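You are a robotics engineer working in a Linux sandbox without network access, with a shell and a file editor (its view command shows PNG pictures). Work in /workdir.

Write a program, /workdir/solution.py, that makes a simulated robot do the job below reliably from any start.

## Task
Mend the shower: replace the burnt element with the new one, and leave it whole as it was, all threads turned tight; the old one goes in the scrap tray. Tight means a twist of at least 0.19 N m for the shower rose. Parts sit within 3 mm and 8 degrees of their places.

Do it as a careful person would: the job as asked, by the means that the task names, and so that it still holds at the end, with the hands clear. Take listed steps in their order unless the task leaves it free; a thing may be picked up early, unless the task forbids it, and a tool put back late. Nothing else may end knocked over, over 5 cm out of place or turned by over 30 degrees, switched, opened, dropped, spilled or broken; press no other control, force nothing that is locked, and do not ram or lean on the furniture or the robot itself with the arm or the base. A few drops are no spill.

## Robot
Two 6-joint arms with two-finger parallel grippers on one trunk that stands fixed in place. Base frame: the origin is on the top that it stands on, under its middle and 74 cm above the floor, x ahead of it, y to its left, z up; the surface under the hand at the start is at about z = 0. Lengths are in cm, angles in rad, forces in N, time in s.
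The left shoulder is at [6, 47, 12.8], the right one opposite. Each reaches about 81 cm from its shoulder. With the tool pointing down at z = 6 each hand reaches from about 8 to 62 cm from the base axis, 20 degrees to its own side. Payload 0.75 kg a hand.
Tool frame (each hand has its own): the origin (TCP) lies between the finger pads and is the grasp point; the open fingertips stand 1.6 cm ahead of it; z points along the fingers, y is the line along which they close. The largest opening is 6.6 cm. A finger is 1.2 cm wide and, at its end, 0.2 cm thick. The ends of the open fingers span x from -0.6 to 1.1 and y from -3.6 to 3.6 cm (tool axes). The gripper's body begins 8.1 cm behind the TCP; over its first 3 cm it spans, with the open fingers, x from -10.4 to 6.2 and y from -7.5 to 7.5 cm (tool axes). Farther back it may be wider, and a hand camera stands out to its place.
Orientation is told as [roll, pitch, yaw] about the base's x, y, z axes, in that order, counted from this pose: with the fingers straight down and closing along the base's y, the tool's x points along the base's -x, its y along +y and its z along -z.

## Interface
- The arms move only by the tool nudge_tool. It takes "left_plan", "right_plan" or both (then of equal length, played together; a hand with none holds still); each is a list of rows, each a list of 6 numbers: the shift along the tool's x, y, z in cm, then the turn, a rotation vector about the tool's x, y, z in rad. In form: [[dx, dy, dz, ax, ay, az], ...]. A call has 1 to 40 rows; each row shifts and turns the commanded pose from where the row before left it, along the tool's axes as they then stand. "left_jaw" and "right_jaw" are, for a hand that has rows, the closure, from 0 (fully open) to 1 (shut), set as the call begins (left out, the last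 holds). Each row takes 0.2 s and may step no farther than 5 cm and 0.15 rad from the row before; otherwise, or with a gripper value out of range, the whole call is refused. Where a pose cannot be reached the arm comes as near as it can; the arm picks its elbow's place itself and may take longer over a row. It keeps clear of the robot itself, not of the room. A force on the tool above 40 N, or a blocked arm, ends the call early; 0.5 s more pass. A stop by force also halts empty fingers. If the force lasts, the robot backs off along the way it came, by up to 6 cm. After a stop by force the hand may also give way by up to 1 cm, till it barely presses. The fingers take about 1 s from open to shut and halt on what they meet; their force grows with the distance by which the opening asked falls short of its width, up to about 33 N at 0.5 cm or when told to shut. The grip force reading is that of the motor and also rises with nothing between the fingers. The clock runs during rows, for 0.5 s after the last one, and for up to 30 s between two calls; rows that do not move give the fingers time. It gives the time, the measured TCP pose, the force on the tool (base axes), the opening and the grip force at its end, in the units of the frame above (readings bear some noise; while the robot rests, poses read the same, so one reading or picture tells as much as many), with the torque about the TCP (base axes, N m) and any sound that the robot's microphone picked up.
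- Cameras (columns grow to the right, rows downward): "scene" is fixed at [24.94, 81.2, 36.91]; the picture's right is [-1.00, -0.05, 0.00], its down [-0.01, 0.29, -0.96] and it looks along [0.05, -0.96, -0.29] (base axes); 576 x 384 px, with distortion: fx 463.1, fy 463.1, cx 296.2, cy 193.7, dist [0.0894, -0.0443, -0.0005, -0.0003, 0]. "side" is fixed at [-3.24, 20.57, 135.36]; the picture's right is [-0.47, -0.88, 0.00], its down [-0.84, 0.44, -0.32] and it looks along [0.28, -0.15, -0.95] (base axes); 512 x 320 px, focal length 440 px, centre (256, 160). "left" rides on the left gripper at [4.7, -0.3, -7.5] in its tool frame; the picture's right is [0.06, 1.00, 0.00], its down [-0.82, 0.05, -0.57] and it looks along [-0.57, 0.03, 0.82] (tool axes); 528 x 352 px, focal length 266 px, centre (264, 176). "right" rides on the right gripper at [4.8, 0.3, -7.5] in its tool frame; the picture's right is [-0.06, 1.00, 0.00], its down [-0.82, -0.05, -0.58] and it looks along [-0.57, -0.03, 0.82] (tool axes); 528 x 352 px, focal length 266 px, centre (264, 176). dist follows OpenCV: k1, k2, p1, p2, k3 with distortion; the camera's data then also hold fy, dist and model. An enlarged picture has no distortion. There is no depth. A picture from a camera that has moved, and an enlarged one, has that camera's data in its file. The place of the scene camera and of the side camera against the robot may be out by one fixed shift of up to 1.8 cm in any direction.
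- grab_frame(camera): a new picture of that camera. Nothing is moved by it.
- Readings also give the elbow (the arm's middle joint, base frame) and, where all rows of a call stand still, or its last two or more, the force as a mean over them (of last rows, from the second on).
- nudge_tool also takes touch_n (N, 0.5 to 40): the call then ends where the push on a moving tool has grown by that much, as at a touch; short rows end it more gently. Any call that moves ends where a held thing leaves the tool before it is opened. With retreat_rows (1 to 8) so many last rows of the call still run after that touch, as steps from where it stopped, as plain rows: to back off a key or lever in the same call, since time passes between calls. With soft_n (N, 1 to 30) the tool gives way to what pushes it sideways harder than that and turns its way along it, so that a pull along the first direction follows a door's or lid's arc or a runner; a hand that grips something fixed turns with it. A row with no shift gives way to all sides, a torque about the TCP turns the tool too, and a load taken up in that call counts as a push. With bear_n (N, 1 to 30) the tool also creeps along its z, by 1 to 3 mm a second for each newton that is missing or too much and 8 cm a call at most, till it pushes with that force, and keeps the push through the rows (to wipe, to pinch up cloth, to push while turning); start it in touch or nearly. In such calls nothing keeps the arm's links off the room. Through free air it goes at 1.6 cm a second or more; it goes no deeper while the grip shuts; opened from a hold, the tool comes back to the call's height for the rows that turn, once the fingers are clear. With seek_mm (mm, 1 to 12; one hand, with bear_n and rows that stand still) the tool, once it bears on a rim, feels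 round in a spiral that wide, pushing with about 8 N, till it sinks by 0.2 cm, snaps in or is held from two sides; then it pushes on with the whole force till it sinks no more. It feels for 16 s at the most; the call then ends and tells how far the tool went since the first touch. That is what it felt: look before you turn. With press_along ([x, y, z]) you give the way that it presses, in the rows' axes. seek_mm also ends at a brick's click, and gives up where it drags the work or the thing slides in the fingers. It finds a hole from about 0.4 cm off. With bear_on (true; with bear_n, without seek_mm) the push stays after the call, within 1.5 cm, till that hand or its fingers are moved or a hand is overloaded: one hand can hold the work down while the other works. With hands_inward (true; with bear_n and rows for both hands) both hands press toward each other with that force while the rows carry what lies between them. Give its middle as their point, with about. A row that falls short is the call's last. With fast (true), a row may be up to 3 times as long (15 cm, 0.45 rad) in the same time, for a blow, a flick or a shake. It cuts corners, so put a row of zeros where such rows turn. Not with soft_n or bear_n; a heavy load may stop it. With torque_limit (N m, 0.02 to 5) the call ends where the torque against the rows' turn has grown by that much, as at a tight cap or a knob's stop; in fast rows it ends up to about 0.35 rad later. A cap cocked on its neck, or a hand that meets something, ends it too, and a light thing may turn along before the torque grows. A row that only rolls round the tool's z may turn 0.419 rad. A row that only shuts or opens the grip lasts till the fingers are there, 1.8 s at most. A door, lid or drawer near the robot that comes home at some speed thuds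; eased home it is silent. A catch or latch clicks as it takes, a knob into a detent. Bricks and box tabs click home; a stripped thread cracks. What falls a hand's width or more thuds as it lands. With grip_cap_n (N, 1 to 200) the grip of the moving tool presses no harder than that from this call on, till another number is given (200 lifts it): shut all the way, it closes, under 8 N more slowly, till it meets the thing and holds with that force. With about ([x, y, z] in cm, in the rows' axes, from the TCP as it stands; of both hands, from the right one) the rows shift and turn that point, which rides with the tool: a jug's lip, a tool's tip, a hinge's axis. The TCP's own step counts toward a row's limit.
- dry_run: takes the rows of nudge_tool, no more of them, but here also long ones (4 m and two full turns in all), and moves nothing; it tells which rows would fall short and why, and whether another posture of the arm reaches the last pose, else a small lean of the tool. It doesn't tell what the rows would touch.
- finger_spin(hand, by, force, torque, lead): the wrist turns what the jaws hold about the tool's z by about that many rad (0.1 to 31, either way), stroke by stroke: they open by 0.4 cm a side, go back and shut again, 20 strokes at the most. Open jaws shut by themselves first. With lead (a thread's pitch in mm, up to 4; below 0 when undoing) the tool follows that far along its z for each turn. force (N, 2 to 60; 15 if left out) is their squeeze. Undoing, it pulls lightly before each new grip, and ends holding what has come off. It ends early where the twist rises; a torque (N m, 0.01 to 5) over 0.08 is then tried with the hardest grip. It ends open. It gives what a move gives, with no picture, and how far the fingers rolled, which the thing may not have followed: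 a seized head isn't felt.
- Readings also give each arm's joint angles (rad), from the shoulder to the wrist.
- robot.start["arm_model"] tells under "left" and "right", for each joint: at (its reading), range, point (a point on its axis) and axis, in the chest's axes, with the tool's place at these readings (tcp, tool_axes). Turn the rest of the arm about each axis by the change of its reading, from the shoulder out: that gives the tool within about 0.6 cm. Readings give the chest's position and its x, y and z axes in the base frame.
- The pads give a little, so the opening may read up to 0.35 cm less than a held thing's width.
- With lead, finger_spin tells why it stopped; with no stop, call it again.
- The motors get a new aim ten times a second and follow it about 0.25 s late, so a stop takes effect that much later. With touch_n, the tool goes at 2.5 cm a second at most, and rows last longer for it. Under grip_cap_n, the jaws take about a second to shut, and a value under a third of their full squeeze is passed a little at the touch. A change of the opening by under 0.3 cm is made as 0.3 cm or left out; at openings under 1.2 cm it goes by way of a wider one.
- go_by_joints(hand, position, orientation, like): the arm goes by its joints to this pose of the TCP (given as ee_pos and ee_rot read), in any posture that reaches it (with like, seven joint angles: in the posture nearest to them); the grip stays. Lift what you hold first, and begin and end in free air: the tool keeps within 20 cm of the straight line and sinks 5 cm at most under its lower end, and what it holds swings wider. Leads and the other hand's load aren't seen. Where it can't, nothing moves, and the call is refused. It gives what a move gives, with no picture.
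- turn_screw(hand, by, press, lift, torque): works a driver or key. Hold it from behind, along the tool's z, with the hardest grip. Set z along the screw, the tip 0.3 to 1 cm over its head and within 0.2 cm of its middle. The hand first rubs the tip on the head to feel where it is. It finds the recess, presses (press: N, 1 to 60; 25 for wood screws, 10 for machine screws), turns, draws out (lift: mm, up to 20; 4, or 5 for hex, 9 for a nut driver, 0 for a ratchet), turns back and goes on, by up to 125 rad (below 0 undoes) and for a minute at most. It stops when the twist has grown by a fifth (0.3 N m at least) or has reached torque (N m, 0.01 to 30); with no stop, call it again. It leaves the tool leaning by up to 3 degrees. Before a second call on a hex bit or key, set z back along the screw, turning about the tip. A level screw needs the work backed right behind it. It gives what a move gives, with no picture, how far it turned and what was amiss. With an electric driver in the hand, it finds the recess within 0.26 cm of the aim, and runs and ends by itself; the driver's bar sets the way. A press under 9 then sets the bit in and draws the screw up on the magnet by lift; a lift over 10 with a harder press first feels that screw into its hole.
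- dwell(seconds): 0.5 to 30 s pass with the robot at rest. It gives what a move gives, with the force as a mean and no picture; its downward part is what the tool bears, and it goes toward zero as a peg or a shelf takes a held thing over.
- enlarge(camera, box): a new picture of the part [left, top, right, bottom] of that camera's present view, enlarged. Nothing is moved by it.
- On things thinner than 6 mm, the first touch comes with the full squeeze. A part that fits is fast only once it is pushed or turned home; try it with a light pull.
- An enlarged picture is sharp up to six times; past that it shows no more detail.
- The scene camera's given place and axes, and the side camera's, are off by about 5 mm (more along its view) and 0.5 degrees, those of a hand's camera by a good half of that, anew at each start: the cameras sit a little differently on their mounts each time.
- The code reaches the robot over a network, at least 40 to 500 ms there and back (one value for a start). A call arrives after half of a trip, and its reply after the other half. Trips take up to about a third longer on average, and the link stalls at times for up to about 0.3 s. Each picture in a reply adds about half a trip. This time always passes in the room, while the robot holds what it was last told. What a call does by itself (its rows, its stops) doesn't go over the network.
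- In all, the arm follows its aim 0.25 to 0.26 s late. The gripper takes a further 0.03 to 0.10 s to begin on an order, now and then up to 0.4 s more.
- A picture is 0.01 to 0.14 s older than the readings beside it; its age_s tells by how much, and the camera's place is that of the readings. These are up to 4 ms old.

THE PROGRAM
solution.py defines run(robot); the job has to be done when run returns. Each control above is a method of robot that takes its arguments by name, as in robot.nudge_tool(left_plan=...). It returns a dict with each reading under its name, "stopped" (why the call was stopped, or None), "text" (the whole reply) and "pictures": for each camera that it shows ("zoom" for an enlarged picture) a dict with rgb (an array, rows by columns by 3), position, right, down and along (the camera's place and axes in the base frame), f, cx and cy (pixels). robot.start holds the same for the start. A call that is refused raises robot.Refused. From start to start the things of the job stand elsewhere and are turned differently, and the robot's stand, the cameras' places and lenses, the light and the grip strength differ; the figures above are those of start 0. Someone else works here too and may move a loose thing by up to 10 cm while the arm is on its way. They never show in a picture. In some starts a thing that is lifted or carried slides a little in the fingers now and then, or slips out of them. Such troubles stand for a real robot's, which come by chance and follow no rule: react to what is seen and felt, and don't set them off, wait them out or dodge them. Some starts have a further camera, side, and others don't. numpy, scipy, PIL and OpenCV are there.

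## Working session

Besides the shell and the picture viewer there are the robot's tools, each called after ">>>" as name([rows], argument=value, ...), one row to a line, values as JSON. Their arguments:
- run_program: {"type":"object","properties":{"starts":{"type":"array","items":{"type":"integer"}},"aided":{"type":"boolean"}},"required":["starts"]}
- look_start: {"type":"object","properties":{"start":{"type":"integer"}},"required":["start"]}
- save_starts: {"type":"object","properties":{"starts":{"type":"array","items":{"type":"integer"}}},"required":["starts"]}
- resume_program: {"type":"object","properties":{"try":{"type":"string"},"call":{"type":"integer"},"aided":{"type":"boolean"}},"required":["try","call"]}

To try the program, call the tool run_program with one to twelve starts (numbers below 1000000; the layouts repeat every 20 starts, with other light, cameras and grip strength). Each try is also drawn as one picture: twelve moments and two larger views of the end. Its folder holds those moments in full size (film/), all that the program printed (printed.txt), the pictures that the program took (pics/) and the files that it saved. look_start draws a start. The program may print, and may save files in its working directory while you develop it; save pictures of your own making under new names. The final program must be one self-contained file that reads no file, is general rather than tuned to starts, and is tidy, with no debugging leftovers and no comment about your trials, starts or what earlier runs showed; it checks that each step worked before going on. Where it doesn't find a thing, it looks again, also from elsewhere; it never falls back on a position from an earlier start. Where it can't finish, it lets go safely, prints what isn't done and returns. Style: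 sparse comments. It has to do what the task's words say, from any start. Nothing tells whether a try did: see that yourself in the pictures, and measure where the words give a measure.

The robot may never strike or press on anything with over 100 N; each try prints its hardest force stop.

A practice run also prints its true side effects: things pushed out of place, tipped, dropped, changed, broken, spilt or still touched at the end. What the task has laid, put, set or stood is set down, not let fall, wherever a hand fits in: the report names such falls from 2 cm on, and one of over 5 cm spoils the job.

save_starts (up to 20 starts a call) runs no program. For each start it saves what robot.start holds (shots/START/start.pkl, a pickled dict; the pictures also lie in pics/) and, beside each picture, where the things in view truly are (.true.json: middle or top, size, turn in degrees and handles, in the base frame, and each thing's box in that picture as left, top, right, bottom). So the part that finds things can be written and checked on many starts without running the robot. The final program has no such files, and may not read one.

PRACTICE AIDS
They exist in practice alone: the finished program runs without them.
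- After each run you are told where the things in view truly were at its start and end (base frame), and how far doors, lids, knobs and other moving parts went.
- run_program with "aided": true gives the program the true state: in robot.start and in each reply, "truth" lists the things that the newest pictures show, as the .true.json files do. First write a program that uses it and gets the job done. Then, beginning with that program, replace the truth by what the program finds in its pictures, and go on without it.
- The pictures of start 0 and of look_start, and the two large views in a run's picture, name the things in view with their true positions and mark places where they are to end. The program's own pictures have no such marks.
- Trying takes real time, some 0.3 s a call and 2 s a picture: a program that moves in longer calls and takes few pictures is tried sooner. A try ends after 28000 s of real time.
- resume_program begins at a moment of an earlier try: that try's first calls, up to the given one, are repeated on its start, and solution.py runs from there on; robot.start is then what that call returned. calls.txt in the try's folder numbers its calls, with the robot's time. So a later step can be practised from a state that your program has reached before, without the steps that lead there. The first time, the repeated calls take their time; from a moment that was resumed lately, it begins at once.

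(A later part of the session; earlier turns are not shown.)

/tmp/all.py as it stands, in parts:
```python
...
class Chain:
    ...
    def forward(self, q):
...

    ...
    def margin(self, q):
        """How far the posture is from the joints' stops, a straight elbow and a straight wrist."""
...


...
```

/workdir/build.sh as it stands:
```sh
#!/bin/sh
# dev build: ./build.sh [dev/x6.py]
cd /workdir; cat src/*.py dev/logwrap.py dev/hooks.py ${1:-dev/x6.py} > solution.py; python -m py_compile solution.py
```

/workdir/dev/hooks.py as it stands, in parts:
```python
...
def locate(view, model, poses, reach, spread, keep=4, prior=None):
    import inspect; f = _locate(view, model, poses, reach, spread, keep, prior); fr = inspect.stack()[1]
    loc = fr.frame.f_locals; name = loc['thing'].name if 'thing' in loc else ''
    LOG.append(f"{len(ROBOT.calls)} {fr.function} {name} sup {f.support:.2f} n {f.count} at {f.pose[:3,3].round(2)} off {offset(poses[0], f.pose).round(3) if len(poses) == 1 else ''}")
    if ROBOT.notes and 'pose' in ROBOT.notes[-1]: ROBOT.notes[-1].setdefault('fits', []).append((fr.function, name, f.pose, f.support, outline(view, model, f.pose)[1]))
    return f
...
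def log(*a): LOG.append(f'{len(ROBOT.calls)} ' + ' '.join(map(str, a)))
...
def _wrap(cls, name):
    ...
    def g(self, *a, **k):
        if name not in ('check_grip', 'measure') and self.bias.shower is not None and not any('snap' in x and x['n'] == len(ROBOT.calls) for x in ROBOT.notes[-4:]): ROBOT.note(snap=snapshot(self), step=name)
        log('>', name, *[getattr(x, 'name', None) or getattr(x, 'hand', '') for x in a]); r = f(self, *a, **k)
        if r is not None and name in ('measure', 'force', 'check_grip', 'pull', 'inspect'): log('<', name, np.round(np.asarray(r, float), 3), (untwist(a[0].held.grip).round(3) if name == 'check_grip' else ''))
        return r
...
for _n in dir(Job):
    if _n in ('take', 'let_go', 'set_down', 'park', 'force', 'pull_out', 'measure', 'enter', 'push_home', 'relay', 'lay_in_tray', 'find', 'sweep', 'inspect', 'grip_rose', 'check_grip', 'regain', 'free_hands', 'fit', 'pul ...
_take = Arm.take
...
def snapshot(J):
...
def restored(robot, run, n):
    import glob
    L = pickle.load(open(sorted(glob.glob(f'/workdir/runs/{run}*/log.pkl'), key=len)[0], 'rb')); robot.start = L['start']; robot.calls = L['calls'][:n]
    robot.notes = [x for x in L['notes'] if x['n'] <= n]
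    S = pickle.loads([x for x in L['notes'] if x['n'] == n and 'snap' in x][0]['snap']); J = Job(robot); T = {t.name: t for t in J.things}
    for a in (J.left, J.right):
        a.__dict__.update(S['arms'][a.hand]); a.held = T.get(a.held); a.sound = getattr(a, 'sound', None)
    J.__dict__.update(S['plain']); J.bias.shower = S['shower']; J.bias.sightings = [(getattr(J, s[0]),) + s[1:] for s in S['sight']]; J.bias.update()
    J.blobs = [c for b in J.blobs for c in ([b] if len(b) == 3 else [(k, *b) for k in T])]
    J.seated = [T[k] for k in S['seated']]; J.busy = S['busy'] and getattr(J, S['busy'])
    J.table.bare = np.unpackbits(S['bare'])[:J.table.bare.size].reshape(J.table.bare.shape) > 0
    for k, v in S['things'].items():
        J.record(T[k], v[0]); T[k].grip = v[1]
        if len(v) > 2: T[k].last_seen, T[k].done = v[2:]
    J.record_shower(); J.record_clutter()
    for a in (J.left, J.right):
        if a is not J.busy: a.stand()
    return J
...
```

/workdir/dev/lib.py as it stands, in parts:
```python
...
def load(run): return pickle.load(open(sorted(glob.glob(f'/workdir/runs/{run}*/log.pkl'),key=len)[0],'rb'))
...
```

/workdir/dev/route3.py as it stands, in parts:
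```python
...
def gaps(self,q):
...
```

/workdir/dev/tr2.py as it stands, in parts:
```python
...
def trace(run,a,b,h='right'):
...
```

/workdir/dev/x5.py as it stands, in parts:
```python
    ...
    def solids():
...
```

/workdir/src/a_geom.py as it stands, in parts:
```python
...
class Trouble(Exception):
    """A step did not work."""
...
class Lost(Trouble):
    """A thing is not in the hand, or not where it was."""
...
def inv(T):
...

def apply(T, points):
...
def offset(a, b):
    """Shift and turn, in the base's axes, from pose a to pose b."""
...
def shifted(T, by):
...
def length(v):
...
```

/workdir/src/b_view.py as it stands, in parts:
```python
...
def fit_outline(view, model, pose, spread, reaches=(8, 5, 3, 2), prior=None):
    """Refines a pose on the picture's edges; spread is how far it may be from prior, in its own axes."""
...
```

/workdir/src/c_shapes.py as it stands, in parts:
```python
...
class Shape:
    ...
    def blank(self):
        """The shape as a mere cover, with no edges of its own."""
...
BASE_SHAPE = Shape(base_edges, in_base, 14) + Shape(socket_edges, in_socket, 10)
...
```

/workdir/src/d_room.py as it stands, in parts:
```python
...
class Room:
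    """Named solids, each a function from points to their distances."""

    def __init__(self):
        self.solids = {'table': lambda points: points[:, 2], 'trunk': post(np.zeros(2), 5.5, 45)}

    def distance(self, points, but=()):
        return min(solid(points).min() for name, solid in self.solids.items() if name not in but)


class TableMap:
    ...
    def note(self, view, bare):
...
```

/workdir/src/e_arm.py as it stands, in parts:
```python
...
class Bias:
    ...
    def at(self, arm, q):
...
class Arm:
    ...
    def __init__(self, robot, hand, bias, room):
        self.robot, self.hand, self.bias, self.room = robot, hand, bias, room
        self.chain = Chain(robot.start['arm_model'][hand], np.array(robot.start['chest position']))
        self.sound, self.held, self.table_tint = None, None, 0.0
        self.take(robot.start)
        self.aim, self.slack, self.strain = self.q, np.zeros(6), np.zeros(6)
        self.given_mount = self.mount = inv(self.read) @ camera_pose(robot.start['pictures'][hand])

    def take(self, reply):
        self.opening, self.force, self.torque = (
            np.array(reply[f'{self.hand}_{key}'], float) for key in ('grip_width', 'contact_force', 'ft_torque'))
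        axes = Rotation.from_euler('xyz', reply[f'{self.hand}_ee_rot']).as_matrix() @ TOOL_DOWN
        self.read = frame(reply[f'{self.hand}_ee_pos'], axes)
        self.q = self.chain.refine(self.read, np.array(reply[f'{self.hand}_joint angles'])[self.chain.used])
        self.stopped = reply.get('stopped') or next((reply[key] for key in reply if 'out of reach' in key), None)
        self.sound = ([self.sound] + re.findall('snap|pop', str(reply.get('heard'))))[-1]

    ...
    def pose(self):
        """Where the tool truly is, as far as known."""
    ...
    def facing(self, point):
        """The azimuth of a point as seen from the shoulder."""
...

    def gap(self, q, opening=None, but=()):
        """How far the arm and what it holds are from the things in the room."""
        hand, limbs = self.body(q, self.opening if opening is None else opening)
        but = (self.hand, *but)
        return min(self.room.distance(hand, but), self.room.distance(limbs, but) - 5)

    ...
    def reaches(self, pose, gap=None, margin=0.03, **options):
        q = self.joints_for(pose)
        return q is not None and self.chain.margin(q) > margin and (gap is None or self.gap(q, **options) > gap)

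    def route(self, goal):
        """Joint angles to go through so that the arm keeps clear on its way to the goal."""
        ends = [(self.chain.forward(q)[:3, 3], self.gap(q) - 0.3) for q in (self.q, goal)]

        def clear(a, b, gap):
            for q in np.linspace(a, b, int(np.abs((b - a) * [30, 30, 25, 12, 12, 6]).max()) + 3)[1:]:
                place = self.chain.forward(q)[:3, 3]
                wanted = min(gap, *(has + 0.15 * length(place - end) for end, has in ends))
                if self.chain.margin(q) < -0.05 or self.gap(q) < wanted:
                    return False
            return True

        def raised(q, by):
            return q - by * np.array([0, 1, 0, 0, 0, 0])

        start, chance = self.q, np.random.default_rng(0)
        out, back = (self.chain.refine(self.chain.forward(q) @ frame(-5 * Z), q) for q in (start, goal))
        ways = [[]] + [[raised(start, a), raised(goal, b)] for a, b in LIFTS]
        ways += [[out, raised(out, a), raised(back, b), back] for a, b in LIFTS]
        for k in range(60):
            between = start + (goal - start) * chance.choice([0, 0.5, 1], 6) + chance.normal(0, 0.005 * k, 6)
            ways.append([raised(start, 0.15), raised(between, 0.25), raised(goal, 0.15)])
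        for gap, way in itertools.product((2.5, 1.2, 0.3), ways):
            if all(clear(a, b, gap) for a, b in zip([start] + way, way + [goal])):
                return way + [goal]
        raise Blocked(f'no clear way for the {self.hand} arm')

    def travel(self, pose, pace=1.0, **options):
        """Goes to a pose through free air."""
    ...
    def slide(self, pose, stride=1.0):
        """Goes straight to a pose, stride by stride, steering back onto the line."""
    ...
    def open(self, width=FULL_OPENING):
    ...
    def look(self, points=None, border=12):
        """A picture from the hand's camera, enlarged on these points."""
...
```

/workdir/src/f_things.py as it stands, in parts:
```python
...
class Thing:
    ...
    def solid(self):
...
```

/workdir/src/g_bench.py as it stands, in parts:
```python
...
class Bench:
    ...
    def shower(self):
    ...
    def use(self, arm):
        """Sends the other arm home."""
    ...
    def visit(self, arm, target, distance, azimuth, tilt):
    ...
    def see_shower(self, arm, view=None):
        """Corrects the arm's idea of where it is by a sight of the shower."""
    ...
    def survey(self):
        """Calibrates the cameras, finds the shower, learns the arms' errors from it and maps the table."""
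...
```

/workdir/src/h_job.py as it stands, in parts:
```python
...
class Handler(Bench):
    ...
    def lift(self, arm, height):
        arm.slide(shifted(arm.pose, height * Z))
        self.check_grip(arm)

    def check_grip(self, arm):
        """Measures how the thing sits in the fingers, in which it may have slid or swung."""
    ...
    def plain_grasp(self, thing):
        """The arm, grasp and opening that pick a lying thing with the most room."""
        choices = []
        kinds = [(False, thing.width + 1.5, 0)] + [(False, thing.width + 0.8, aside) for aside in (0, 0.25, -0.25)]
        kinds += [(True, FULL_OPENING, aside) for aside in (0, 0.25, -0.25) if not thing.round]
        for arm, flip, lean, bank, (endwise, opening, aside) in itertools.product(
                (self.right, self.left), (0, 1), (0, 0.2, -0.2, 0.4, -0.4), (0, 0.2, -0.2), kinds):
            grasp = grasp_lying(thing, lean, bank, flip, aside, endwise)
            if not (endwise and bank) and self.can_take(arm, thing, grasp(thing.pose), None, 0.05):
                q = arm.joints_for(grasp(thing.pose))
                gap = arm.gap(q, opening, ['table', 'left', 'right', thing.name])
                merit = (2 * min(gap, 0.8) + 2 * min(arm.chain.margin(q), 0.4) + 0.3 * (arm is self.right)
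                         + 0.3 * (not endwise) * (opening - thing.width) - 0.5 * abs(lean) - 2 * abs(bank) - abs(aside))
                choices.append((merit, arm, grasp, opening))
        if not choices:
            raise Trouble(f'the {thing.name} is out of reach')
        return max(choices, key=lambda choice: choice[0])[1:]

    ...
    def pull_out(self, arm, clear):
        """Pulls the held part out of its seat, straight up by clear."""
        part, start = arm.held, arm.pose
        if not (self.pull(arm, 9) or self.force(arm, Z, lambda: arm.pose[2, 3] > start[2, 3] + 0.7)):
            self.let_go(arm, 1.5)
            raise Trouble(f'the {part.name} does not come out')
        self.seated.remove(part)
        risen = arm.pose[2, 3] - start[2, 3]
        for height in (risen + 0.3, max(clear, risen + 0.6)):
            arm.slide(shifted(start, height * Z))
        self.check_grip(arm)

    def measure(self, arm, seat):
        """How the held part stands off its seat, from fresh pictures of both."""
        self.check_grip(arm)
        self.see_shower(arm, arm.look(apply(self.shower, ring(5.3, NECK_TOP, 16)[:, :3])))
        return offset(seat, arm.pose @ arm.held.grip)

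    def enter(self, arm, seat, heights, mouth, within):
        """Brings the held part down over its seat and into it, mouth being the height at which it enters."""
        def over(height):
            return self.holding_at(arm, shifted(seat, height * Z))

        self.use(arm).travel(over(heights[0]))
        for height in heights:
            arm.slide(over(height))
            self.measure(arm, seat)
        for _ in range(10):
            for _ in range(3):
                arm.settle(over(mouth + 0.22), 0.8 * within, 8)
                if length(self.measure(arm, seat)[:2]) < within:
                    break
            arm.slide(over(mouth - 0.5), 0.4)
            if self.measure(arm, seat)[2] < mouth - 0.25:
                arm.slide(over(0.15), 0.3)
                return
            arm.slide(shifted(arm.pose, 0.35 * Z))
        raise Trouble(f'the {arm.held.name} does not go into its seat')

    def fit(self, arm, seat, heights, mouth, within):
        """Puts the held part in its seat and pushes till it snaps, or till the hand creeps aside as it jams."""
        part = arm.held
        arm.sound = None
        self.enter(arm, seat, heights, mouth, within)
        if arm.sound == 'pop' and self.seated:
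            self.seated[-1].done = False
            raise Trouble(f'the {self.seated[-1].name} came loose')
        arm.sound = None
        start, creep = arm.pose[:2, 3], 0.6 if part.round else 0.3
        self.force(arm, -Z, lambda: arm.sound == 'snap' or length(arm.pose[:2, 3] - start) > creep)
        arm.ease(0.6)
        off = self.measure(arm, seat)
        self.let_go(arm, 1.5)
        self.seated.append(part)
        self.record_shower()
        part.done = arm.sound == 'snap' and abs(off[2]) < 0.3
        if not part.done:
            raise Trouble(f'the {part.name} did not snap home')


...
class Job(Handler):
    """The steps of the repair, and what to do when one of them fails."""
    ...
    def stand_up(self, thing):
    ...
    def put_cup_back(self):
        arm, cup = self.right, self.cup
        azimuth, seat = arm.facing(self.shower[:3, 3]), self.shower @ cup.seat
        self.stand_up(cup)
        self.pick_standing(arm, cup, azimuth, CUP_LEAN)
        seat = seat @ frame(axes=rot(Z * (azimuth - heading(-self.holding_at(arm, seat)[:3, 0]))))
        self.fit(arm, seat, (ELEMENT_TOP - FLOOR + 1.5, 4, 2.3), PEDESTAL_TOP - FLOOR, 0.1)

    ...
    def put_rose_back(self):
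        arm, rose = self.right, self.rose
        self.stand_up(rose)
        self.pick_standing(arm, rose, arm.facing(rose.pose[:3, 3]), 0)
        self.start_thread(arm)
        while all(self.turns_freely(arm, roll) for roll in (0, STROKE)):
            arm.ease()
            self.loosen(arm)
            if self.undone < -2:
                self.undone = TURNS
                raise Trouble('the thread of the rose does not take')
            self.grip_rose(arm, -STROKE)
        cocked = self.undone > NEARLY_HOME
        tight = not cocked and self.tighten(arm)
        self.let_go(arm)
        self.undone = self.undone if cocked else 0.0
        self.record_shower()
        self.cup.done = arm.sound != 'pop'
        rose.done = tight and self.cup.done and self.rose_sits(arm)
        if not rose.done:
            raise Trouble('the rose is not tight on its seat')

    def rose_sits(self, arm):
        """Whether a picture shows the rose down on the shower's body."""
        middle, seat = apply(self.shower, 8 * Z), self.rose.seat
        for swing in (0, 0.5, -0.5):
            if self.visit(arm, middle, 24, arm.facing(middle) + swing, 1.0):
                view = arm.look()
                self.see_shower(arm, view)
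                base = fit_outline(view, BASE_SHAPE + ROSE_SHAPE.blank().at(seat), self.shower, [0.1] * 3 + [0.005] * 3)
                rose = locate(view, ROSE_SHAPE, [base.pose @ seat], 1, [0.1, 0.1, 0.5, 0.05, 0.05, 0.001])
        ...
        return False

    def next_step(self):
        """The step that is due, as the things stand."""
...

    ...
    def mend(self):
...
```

```bash
cd /workdir && cp -r src keep/src_054 && python3 - <<'EOF'
import re
def sub(f,a,b,n=1):
    s=open(f).read(); assert s.count(a)==n,(f,a,s.count(a)); open(f,'w').write(s.replace(a,b))
R,A,H='src/d_room.py','src/e_arm.py','src/h_job.py'
sub(R,'''    """Named solids, each a function from points to their distances."""
''','''    """Named solids, each a function from points to their distances, and the last snap or pop heard."""
''')
sub(R,'''5.5, 45)}

    def distance(self, points, but=()):
        return min(solid(points).min() for name, solid in self.solids.items() if name not in but)
''','''5.5, 45)}
        self.sound = None

    def distances(self, points, but):
        return np.array([solid(points).min() for name, solid in self.solids.items() if name not in but])
''')
sub(A,"self.sound, self.held, self.table_tint = None, None, 0.0","self.held, self.table_tint = None, 0.0")
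sub(A,"self.sound = ([self.sound] + re","self.room.sound = ([self.room.sound] + re")
sub(A,'''    def gap(self, q, opening=None, but=()):
        """How far the arm and what it holds are from the things in the room."""
''','''    def gaps(self, q, opening=None, but=()):
        """How far the arm and what it holds are from each of the things in the room."""
''')
sub(A,"return min(self.room.distance(hand, but), self.room.distance(limbs, but) - 5)","return np.minimum(self.room.distances(hand, but), self.room.distances(limbs, but) - 5)")
sub(A,"and (gap is None or self.gap(q, **options) > gap)","and (gap is None or all(self.gaps(q, **options) > gap))")
sub(A,'''        """Joint angles to go through so that the arm keeps clear on its way to the goal."""
        ends = [(self.chain.forward(q)[:3, 3], self.gap(q) - 0.3) for q in (self.q, goal)]
''','''        """Joint angles that lead to the goal clear of all things; near an end, it may stay as close to each as it is."""
        ends = [(self.chain.forward(q)[:3, 3], self.gaps(q) - 0.3) for q in (self.q, goal)]
''')
sub(A,'''                wanted = min(gap, *(has + 0.15 * length(place - end) for end, has in ends))
                if self.chain.margin(q) < -0.05 or self.gap(q) < wanted:
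''','''                near_ends = np.minimum(*(has + 0.15 * length(place - end) for end, has in ends))
                if self.chain.margin(q) < -0.05 or any(self.gaps(q) < np.minimum(gap, near_ends)):
''')
sub(H,"gap = arm.gap(q, opening, ['table', 'left', 'right', thing.name])","gap = arm.gaps(q, opening, ['table', 'left', 'right', thing.name]).min()")
sub(H,'''        self.seated.remove(part)
        risen = arm.pose[2, 3] - start[2, 3]
        for height in (risen + 0.3, max(clear, risen + 0.6)):
            arm.slide(shifted(start, height * Z))
        self.check_grip(arm)
''','''        self.seated.remove(part)
        risen = arm.pose[2, 3] - start[2, 3]
        for height in (risen + 0.3, max(clear, risen + 0.6)):
            arm.slide(shifted(start, height * Z))
        self.room.sound = None
        self.check_grip(arm)

    def sits(self, arm, part):
        """Whether a picture shows the part down on its seat in the shower."""
        middle, shape = apply(self.shower, 8 * Z), part.shape + BASE_SHAPE.blank().at(inv(part.seat))
        for swing in (0, 0.5, -0.5):
            if self.visit(arm, middle, 24, arm.facing(middle) + swing, 1.0):
                view, cover = arm.look(), part.shape.blank().at(part.seat)
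                self.see_shower(arm, view)
                seat = fit_outline(view, BASE_SHAPE + cover, self.shower, [0.1] * 3 + [0.005] * 3).pose @ part.seat
                view = arm.look(apply(seat, part.points))
                fit = locate(view, shape, [seat], 1, [0.1, 0.1, 0.5, 0.05, 0.05, 0.001])
                off = offset(seat, fit.pose)
                if fit.support > 0.6 and length(off[:2]) < 0.5 and abs(off[2]) < 0.3 and length(off[3:5]) < 0.08:
                    return True
        return False

    def check_top_part(self, looking=False):
        """The topmost part in the shower is lost if it was heard to pop, or isn't seen on its seat."""
        if self.seated and (self.room.sound == 'pop' or looking and not self.sits(self.right, self.seated[-1])):
            self.room.sound, self.seated[-1].done = None, False
            raise Lost(self.seated[-1])
''')
sub(H,'''        self.use(arm).travel(over(heights[0]))
''','''        self.use(arm).travel(over(heights[0]))
        self.check_top_part()
''')
sub(H,'''        arm.sound = None
        self.enter(arm, seat, heights, mouth, within)
        if arm.sound == 'pop' and self.seated:
            self.seated[-1].done = False
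            raise Trouble(f'the {self.seated[-1].name} came loose')
        arm.sound = None
''','''        self.enter(arm, seat, heights, mouth, within)
        self.check_top_part()
        self.room.sound = None
''')
sub(H,"lambda: arm.sound == 'snap' or","lambda: self.room.sound == 'snap' or")
sub(H,"part.done = arm.sound == 'snap'","part.done = self.room.sound == 'snap'")
sub(H,'''        self.stand_up(cup)
''','''        self.check_top_part(looking=True)
        self.stand_up(cup)
''')
sub(H,'''        self.check_grip(arm)
        arm.sound = None
''','''        self.check_top_part()
        self.check_grip(arm)
''')
sub(H,'''        self.stand_up(rose)
''','''        self.check_top_part(looking=True)
        self.stand_up(rose)
''')
sub(H,"self.cup.done = arm.sound != 'pop'","self.cup.done = self.room.sound != 'pop'")
sub(H,"self.rose_sits(arm)","self.sits(arm, rose)")
s=open(H).read(); a=s.index("    def rose_sits(self"); b=s.index("    def next_step"); open(H,'w').write(s[:a]+s[b:])
K='dev/hooks.py'
sub(K,"; a.sound = getattr(a, 'sound', None)","")
sub(K,"'rose_sits')","'sits')")
sub(K,"'pull', 'inspect'): log","'pull', 'inspect', 'sits'): log")
sub(K,"name = loc['thing'].name if 'thing' in loc else ''","name = loc['thing'].name if 'thing' in loc else loc['part'].name if 'part' in loc else ''")
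EOF
cat > dev/x14.py <<'EOF'
# the job, with the seat check also asked for parts that are absent
def explore(robot):
    J=Job(robot)
    for name,part in (('fit_new',J.new),('put_cup_back',J.cup)):
        def step(f=getattr(J,name),part=part,seen=[]):
            if not seen and part not in J.seated: seen.append(1); print('absent',part.name,'sits:',J.sits(J.right,part))
            return f()
        setattr(J,name,step)
    try: J.survey(); J.mend()
    except Trouble as t:
        print('GAVE UP', len(robot.calls), t); robot.note(snap=snapshot(J), step='trouble')
EOF
./build.sh dev/x14.py; awk 'length>120{print FILENAME": "FNR": "length}' src/*.py; grep -n "\.gap(" src/*.py
python3 - <<'EOF'
import pickle
L=pickle.load(open('/workdir/runs/035_start214/log.pkl','rb'))
for n,kw,r in L['calls'][::-1]:
    if r.get('truth'): print([(t.get('name'),{k:v for k,v in t.items() if k not in('name','box')}) for t in r['truth']][:3]); break
EOF
```

```text
src/e_arm.py: 184: 121
[('new element', {'centre': [26.5, -5.0, 10.6], 'size': [2.6, 1.9, 5.4], 'yaw': 92.0, 'tilt': 0, 'foot_top_z': [7.9, 13.3]}), ('shower rose', {'centre': [26.5, -5.0, 11.1], 'size': [10.0, 10.0, 7.2], 'yaw': 67.0, 'tilt': 0, 'foot_top_z': [7.5, 14.7]}), ('burnt element', {'centre': [26.5, 27.5, 1.6], 'size': [2.6, 1.9, 5.4], 'yaw': 143.0, 'tilt': 95, 'foot_top_z': [0.1, 3.1]})]
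```

View /workdir/runs/035_start214/film.png

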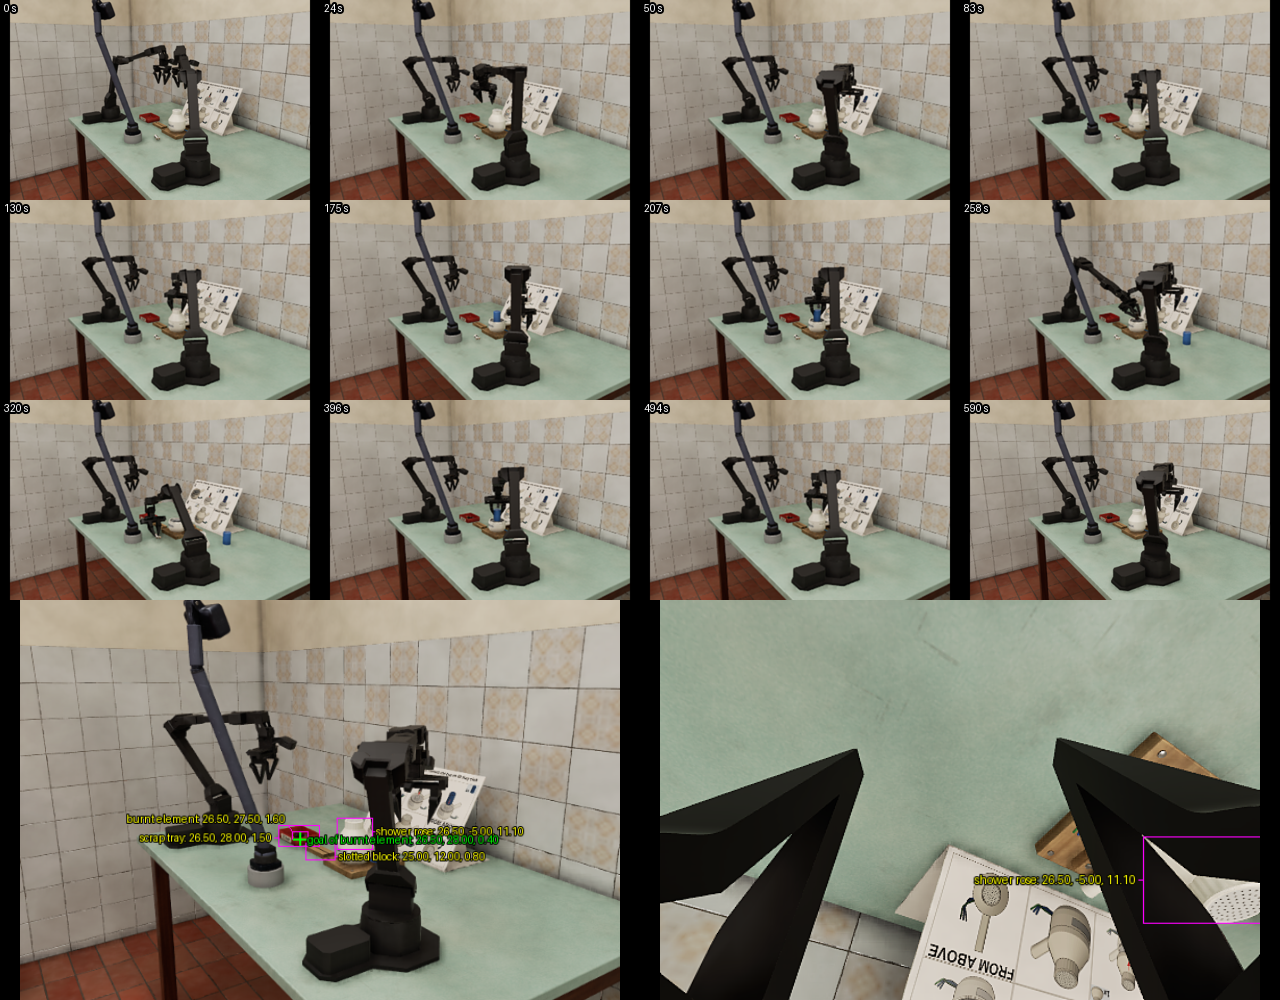

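```bash
cd /workdir && python3 - <<'EOF'
f='src/e_arm.py'; s=open(f).read()
a='"""Joint angles that lead to the goal clear of all things; near an end, it may stay as close to each as it is."""'
assert a in s
open(f,'w').write(s.replace(a,'"""Joint angles that lead to the goal clear of each thing; only what is close at an end may stay close there."""'))
EOF
awk 'length>120{print FILENAME": "FNR": "length}' src/*.py; ./build.sh dev/x14.py
```

```text
(no output)
```

>>> run_program(starts=[614,214,634,621,625,630,622,623,628,631,635,639], aided=true)

```text
start 614: the program ran to its end; ended at 667 s after 411 calls; force stops 0; side effects: none; picture: runs/058_start614/film.png
truly, at the start (base frame, cm): new element middle [12.2, -5.7, 1.0], turned 169.0 degrees; shower rose middle [26.5, -5.0, 11.1], turned -90.0 degrees; shower scrap top [26.5, 28.0, 0.4], turned -90.0 degrees; slotted block middle [25.0, 12.0, 0.8], turned -90.0 degrees; scrap tray middle [26.5, 28.0, 1.5], turned -90.0 degrees; shower leaflet middle [55.5, -1.6, 13.3], turned -90.0 degrees
truly, at the end (base frame, cm): new element middle [26.5, -5.0, 10.5], turned 90.0 degrees; shower rose middle [26.5, -5.0, 11.1], turned 84.0 degrees; burnt element middle [26.8, 27.5, 1.6], turned 143.0 degrees; shower scrap top [26.5, 28.0, 0.4], turned -90.0 degrees; scrap tray middle [26.5, 28.0, 1.5], turned -90.0 degrees; slotted block middle [25.0, 12.0, 0.8], turned -90.0 degrees
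absent new element sits: False
absent cup sits: False
real 566 s

start 214: the program ran to its end; ended at 691 s after 430 calls; force stops 0; side effects: none; picture: runs/058_start214/film.png
truly, at the start (base frame, cm): new element middle [12.2, -5.7, 1.0], turned 169.0 degrees; shower rose middle [26.5, -5.0, 11.1], turned -90.0 degrees; shower scrap top [26.5, 28.0, 0.4], turned -90.0 degrees; slotted block middle [25.0, 12.0, 0.8], turned -90.0 degrees; scrap tray middle [26.5, 28.0, 1.5], turned -90.0 degrees; shower leaflet middle [55.5, -1.6, 13.3], turned -90.0 degrees
truly, at the end (base frame, cm): new element middle [26.5, -5.0, 10.5], turned 91.0 degrees; shower rose middle [26.5, -5.0, 11.1], turned 149.0 degrees; burnt element middle [27.7, 28.3, 1.4], turned -131.0 degrees; shower scrap top [26.5, 28.0, 0.4], turned -90.0 degrees; scrap tray middle [26.5, 28.0, 1.5], turned -90.0 degrees; slotted block middle [25.0, 12.0, 0.8], turned -90.0 degrees
absent new element sits: False
absent cup sits: False
real 596 s

start 634: the program ran to its end; ended at 722 s after 445 calls; force stops 0; side effects: none; picture: runs/058_start634/film.png
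truly, at the start (base frame, cm): new element middle [12.2, -5.7, 1.0], turned 169.0 degrees; shower rose middle [26.5, -5.0, 11.1], turned -90.0 degrees; shower scrap top [26.5, 28.0, 0.4], turned -90.0 degrees; slotted block middle [25.0, 12.0, 0.8], turned -90.0 degrees; scrap tray middle [26.5, 28.0, 1.5], turned -90.0 degrees; shower leaflet middle [55.5, -1.6, 13.3], turned -90.0 degrees
truly, at the end (base frame, cm): new element middle [26.5, -5.0, 10.5], turned 90.0 degrees; shower rose middle [26.5, -5.0, 11.1], turned 78.0 degrees; burnt element middle [27.0, 27.3, 1.6], turned 135.0 degrees; shower scrap top [26.5, 28.0, 0.4], turned -90.0 degrees; scrap tray middle [26.5, 28.0, 1.5], turned -90.0 degrees; slotted block middle [25.0, 12.0, 0.8], turned -90.0 degrees
absent new element sits: False
absent cup sits: False
trouble: lost the cup 263
real 609 s

start 621: the program ran to its end; ended at 791 s after 440 calls; force stops 0; side effects: none; picture: runs/058_start621/film.png
truly, at the start (base frame, cm): new element middle [33.7, 2.2, 1.0], turned -113.0 degrees; shower rose middle [26.5, -10.0, 11.1], turned -90.0 degrees; shower scrap top [26.5, 23.0, 0.4], turned -90.0 degrees; slotted block middle [25.0, 7.0, 0.8], turned -90.0 degrees; scrap tray middle [26.5, 23.0, 1.5], turned -90.0 degrees; shower leaflet middle [53.6, -1.3, 13.3], turned -81.0 degrees
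truly, at the end (base frame, cm): new element middle [26.5, -10.0, 10.5], turned 91.0 degrees; shower rose middle [26.5, -10.0, 11.1], turned -146.0 degrees; burnt element middle [26.3, 22.7, 1.6], turned 130.0 degrees; shower scrap top [26.5, 23.0, 0.4], turned -90.0 degrees; scrap tray middle [26.5, 23.0, 1.5], turned -90.0 degrees; slotted block middle [25.0, 7.0, 0.8], turned -90.0 degrees
absent new element sits: False
absent cup sits: False
real 614 s

start 625: the program ran to its end; ended at 722 s after 453 calls; force stops 0; side effects: none; picture: runs/058_start625/film.png
truly, at the start (base frame, cm): new element middle [37.8, 3.8, 1.0], turned 161.0 degrees; shower rose middle [26.5, -15.0, 11.1], turned -90.0 degrees; shower scrap top [26.5, 18.0, 0.4], turned -90.0 degrees; slotted block middle [25.0, 2.0, 0.8], turned -90.0 degrees; scrap tray middle [26.5, 18.0, 1.5], turned -90.0 degrees; shower leaflet middle [55.6, -11.2, 13.3], turned -86.0 degrees
truly, at the end (base frame, cm): new element middle [26.5, -15.0, 10.5], turned 90.0 degrees; shower rose middle [26.5, -15.0, 11.1], turned 85.0 degrees; burnt element middle [26.4, 17.4, 1.6], turned 125.0 degrees; shower scrap top [26.5, 18.0, 0.4], turned -90.0 degrees; scrap tray middle [26.5, 18.0, 1.5], turned -90.0 degrees; slotted block middle [25.0, 2.0, 0.8], turned -90.0 degrees; shower leaflet middle [55.6, -11.2, 13.3], turned -86.0 degrees
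absent new element sits: False
absent cup sits: False
real 625 s

start 630: the program ran to its end; ended at 788 s after 455 calls; force stops 0; side effects: none; picture: runs/058_start630/film.png
truly, at the start (base frame, cm): new element middle [16.1, -8.9, 1.0], turned 127.0 degrees; shower rose middle [31.5, -10.0, 11.1], turned -90.0 degrees; shower scrap top [31.5, 23.0, 0.4], turned -90.0 degrees; slotted block middle [30.0, 7.0, 0.8], turned -90.0 degrees; scrap tray middle [31.5, 23.0, 1.5], turned -90.0 degrees; shower leaflet middle [56.6, -14.6, 13.3], turned -98.0 degrees
truly, at the end (base frame, cm): new element middle [31.5, -10.0, 10.5], turned 90.0 degrees; shower rose middle [31.5, -10.0, 11.1], turned 89.0 degrees; burnt element middle [31.4, 22.7, 1.6], turned 134.0 degrees; shower scrap top [31.5, 23.0, 0.4], turned -90.0 degrees; scrap tray middle [31.5, 23.0, 1.5], turned -90.0 degrees; slotted block middle [30.0, 7.0, 0.8], turned -90.0 degrees; shower leaflet middle [56.6, -14.6, 13.3], turned -98.0 degrees
absent new element sits: False
absent cup sits: False
real 613 s

start 622: the program ran to its end; ended at 673 s after 448 calls; force stops 0; side effects: none; picture: runs/058_start622/film.png
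truly, at the start (base frame, cm): new element middle [21.1, -10.2, 1.0], turned 51.0 degrees; shower rose middle [36.5, -15.0, 11.1], turned -90.0 degrees; shower scrap top [36.5, 18.0, 0.4], turned -90.0 degrees; slotted block middle [35.0, 2.0, 0.8], turned -90.0 degrees; scrap tray middle [36.5, 18.0, 1.5], turned -90.0 degrees; shower leaflet middle [65.7, -21.7, 13.3], turned -88.0 degrees
truly, at the end (base frame, cm): new element middle [36.5, -15.0, 10.5], turned 89.0 degrees; shower rose middle [36.5, -15.0, 11.1], turned 89.0 degrees; burnt element middle [37.4, 18.6, 1.4], turned -137.0 degrees; shower scrap top [36.5, 18.0, 0.4], turned -90.0 degrees; scrap tray middle [36.5, 18.0, 1.5], turned -90.0 degrees; slotted block middle [35.0, 2.0, 0.8], turned -90.0 degrees
absent new element sits: False
absent cup sits: False
real 549 s

start 623: the program ran to its end; ended at 809 s after 480 calls; force stops 0; side effects: none; picture: runs/058_start623/film.png
truly, at the start (base frame, cm): new element middle [19.6, 2.2, 1.0], turned -38.0 degrees; shower rose middle [36.5, -5.0, 11.1], turned -90.0 degrees; shower scrap top [36.5, 28.0, 0.4], turned -90.0 degrees; slotted block middle [35.0, 12.0, 0.8], turned -90.0 degrees; scrap tray middle [36.5, 28.0, 1.5], turned -90.0 degrees; shower leaflet middle [64.4, 1.3, 13.3], turned -99.0 degrees
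truly, at the end (base frame, cm): new element middle [36.5, -5.0, 10.5], turned 90.0 degrees; shower rose middle [36.5, -5.0, 11.1], turned 68.0 degrees; burnt element middle [36.5, 28.7, 1.4], turned -124.0 degrees; shower scrap top [36.5, 28.0, 0.4], turned -90.0 degrees; scrap tray middle [36.5, 28.0, 1.5], turned -90.0 degrees; slotted block middle [35.0, 12.0, 0.8], turned -90.0 degrees
absent new element sits: False
trouble: lost the new element 201
absent cup sits: False
real 625 s

start 628: the program ran to its end; ended at 711 s after 458 calls; force stops 0; side effects: none; picture: runs/058_start628/film.png
truly, at the start (base frame, cm): new element middle [45.8, 1.1, 1.0], turned 77.0 degrees; shower rose middle [36.5, -15.0, 11.1], turned -90.0 degrees; shower scrap top [36.5, 18.0, 0.4], turned -90.0 degrees; slotted block middle [35.0, 2.0, 0.8], turned -90.0 degrees; shower leaflet middle [63.3, -21.2, 13.3], turned -95.0 degrees; scrap tray middle [36.5, 18.0, 1.5], turned -90.0 degrees
truly, at the end (base frame, cm): new element middle [36.5, -15.0, 10.5], turned 90.0 degrees; shower rose middle [36.5, -15.0, 11.1], turned 93.0 degrees; burnt element middle [37.2, 18.6, 1.4], turned -137.0 degrees; shower scrap top [36.5, 18.0, 0.4], turned -90.0 degrees; scrap tray middle [36.5, 18.0, 1.5], turned -90.0 degrees; slotted block middle [35.0, 2.0, 0.8], turned -90.0 degrees; shower leaflet middle [63.3, -21.2, 13.3], turned -95.0 degrees
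absent new element sits: False
absent cup sits: False
trouble: lost the rose 353
real 568 s

start 631: the program ran to its end; ended at 697 s after 449 calls; force stops 0; side effects: none; picture: runs/058_start631/film.png
truly, at the start (base frame, cm): new element middle [17.3, -9.3, 1.0], turned 96.0 degrees; shower rose middle [36.5, -15.0, 11.1], turned -90.0 degrees; shower scrap top [36.5, 18.0, 0.4], turned -90.0 degrees; shower leaflet middle [64.2, -16.0, 13.3], turned -93.0 degrees; slotted block middle [35.0, 2.0, 0.8], turned -90.0 degrees; scrap tray middle [36.5, 18.0, 1.5], turned -90.0 degrees
truly, at the end (base frame, cm): new element middle [36.5, -15.0, 10.5], turned 88.0 degrees; shower rose middle [36.5, -15.0, 11.1], turned 142.0 degrees; burnt element middle [36.4, 17.7, 1.6], turned 140.0 degrees; shower scrap top [36.6, 17.9, 0.4], turned -90.0 degrees; scrap tray middle [36.6, 17.9, 1.5], turned -90.0 degrees; slotted block middle [35.0, 2.0, 0.8], turned -90.0 degrees
absent new element sits: False
absent cup sits: False
real 562 s

start 635: the program ran to its end; ended at 773 s after 446 calls; force stops 0; side effects: none; picture: runs/058_start635/film.png
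truly, at the start (base frame, cm): new element middle [48.3, 6.3, 1.0], turned -73.0 degrees; shower rose middle [36.5, -15.0, 11.1], turned -90.0 degrees; shower scrap top [36.5, 18.0, 0.4], turned -90.0 degrees; slotted block middle [35.0, 2.0, 0.8], turned -90.0 degrees; scrap tray middle [36.5, 18.0, 1.5], turned -90.0 degrees; shower leaflet middle [64.8, -13.6, 13.3], turned -85.0 degrees
truly, at the end (base frame, cm): new element middle [36.5, -15.0, 10.5], turned 90.0 degrees; heating cup middle [36.5, -15.0, 10.7], turned -90.0 degrees; shower rose middle [36.5, -15.0, 11.1], turned 93.0 degrees; burnt element middle [37.2, 18.1, 1.4], turned -139.0 degrees; shower scrap top [36.5, 18.0, 0.4], turned -90.0 degrees; scrap tray middle [36.5, 18.0, 1.5], turned -90.0 degrees; slotted block middle [35.0, 2.0, 0.8], turned -90.0 degrees
absent new element sits: False
absent cup sits: False
real 614 s

start 639: the program ran to its end; ended at 906 s after 484 calls; force stops 0; side effects: none; picture: runs/058_start639/film.png
truly, at the start (base frame, cm): new element middle [29.1, 1.4, 1.0], turned -1.0 degrees; shower rose middle [36.5, -5.0, 11.1], turned -90.0 degrees; shower scrap top [36.5, 28.0, 0.4], turned -90.0 degrees; slotted block middle [35.0, 12.0, 0.8], turned -90.0 degrees; scrap tray middle [36.5, 28.0, 1.5], turned -90.0 degrees; shower leaflet middle [61.5, 1.8, 13.3], turned -84.0 degrees
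truly, at the end (base frame, cm): new element middle [36.5, -5.0, 10.5], turned 91.0 degrees; shower rose middle [36.5, -5.0, 11.1], turned 92.0 degrees; burnt element middle [37.5, 28.6, 1.4], turned -121.0 degrees; shower scrap top [36.5, 28.0, 0.4], turned -90.0 degrees; scrap tray middle [36.5, 28.0, 1.5], turned -90.0 degrees; slotted block middle [35.0, 12.0, 0.8], turned -90.0 degrees
absent new element sits: False
absent cup sits: False
trouble: lost the cup 295
real 705 s
```

```bash
cd /workdir && cp -r src keep/src_058
python3 - <<'EOF'
import glob,re,collections,numpy as np,pickle
S=collections.defaultdict(list)
for f in sorted(glob.glob('runs/058_*/trace.txt')):
    cur=[]
    for l in open(f):
        m=re.match(r'\d+ sits (.*) sup (\S+) n (\d+) at .* off \[(.*)\]',l)
        if m: cur.append((m[1],float(m[2]),int(m[3]),np.array(m[4].split(),float)))
        if '< sits' in l:
            ok=l.split()[3].startswith('1')
            for i,c in enumerate(cur): S[(c[0],ok,ok and i==len(cur)-1)].append(c[1:]+(f.split('/')[1],))
            cur=[]
for k,v in sorted(S.items()):
    o=np.array([x[2] for x in v]); print(k,len(v),'support %.2f..%.2f'%(min(x[0] for x in v),max(x[0] for x in v)),'n',min(x[1] for x in v),'xy %.2f z %.2f..%.2f tilt %.3f'%(np.hypot(o[:,0],o[:,1]).max(),o[:,2].min(),o[:,2].max(),np.hypot(o[:,3],o[:,4]).max()))
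    if k[1] and not k[2]: print('   retried',v)
for d in sorted(glob.glob('runs/058_*'))+['runs/057_start617']:
    L=pickle.load(open(d+'/log.pkl','rb'))
    N=[(i,kw,r) for i,(n,kw,r) in enumerate(L['calls']) if n=='nudge_tool']
    heard=[(i,r['heard']) for i,kw,r in N if r.get('heard')]
    last=max(i for i,kw,r in N if 'torque_limit' in kw); tail=[r for i,kw,r in N if i>=last and r['right_grip_width']<5.6]
    rz=[(t['yaw'],t['centre'][2]) for r in tail for t in r.get('truth',[]) if t['name']=='shower rose']
    print(d[5:],[h for _,h in heard],'Tz',[r['right_ft_torque'][2] for r in tail][-7:],'rose',rz[:1],rz[-3:])
EOF
```

```text
('cup', False, False) 36 support 0.16..0.36 n 133 xy 1.29 z -0.91..0.38 tilt 0.084
('cup', True, True) 13 support 0.81..0.90 n 142 xy 0.07 z -0.02..0.04 tilt 0.020
('new element', False, False) 36 support 0.11..0.50 n 67 xy 1.21 z -0.87..0.96 tilt 0.057
('new element', True, True) 14 support 0.66..0.81 n 73 xy 0.08 z 0.02..0.06 tilt 0.025
('rose', True, True) 12 support 0.76..0.92 n 152 xy 0.07 z -0.03..0.03 tilt 0.004
058_start214 ['pop', 'pop', 'snap', 'snap'] Tz [0.38, 0.41, 0.4, 0.37, 0.36, 0.48, 0.6] rose [(161.0, 11.1)] [(149.0, 11.1), (149.0, 11.1), (149.0, 11.1)]
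058_start614 ['pop', 'pop', 'snap', 'snap'] Tz [0.39, 0.41, 0.4, 0.42, 0.43, 0.43, 0.61] rose [(94.0, 11.1)] [(85.0, 11.1), (84.0, 11.1), (84.0, 11.1)]
058_start621 ['pop', 'pop', 'snap', 'snap'] Tz [0.42, 0.38, 0.45, 0.41, 0.43, 0.54, 0.64] rose [(-133.0, 11.1)] [(-145.0, 11.1), (-146.0, 11.1), (-146.0, 11.1)]
058_start622 ['pop', 'pop', 'snap', 'snap'] Tz [0.4, 0.38, 0.4, 0.4, 0.4, 0.46, 0.6] rose [(102.0, 11.1)] [(89.0, 11.1), (89.0, 11.1), (89.0, 11.1)]
058_start623 ['pop', 'pop', 'snap', 'snap'] Tz [0.43, 0.43, 0.43, 0.43, 0.41, 0.41, 0.61] rose [(80.0, 11.1)] [(69.0, 11.1), (69.0, 11.1), (68.0, 11.1)]
058_start625 ['pop', 'pop', 'snap', 'snap'] Tz [0.43, 0.44, 0.45, 0.43, 0.42, 0.41, 0.57] rose [(99.0, 11.1)] [(86.0, 11.1), (85.0, 11.1), (85.0, 11.1)]
058_start628 ['pop', 'pop', 'snap', 'snap'] Tz [0.4, 0.42, 0.43, 0.37, 0.43, 0.43, 0.64] rose [(106.0, 11.1)] [(93.0, 11.1), (93.0, 11.1), (93.0, 11.1)]
058_start630 ['pop', 'pop', 'snap', 'snap'] Tz [0.44, 0.43, 0.42, 0.47, 0.51, 0.5, 0.61] rose [(102.0, 11.1)] [(89.0, 11.1), (89.0, 11.1), (89.0, 11.1)]
058_start631 ['pop', 'pop', 'snap', 'snap', 'pop', 'snap'] Tz [0.38, 0.44, 0.36, 0.46, 0.38, 0.54, 0.65] rose [(155.0, 11.1)] [(142.0, 11.1), (142.0, 11.1), (142.0, 11.1)]
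058_start634 ['pop', 'pop', 'snap', 'snap'] Tz [0.4, 0.35, 0.44, 0.35, 0.37, 0.47, 0.6] rose [(90.0, 11.1)] [(78.0, 11.1), (78.0, 11.1), (78.0, 11.1)]
058_start635 ['pop', 'pop', 'snap', 'snap'] Tz [0.44, 0.4, 0.43, 0.42, 0.42, 0.42, 0.58] rose [(101.0, 11.1)] [(94.0, 11.1), (93.0, 11.1), (93.0, 11.1)]
058_start639 ['pop', 'pop', 'snap', 'snap'] Tz [0.43, 0.4, 0.4, 0.41, 0.41, 0.41, 0.57] rose [(102.0, 11.1)] [(92.0, 11.1), (92.0, 11.1), (92.0, 11.1)]
057_start617 ['pop', 'pop', 'snap', 'snap'] Tz [0.36, 0.38, 0.4, 0.34, 0.45, 0.52, 0.58] rose [(41.0, 11.1)] [(34.0, 11.1), (34.0, 11.1), (34.0, 11.1)]
```

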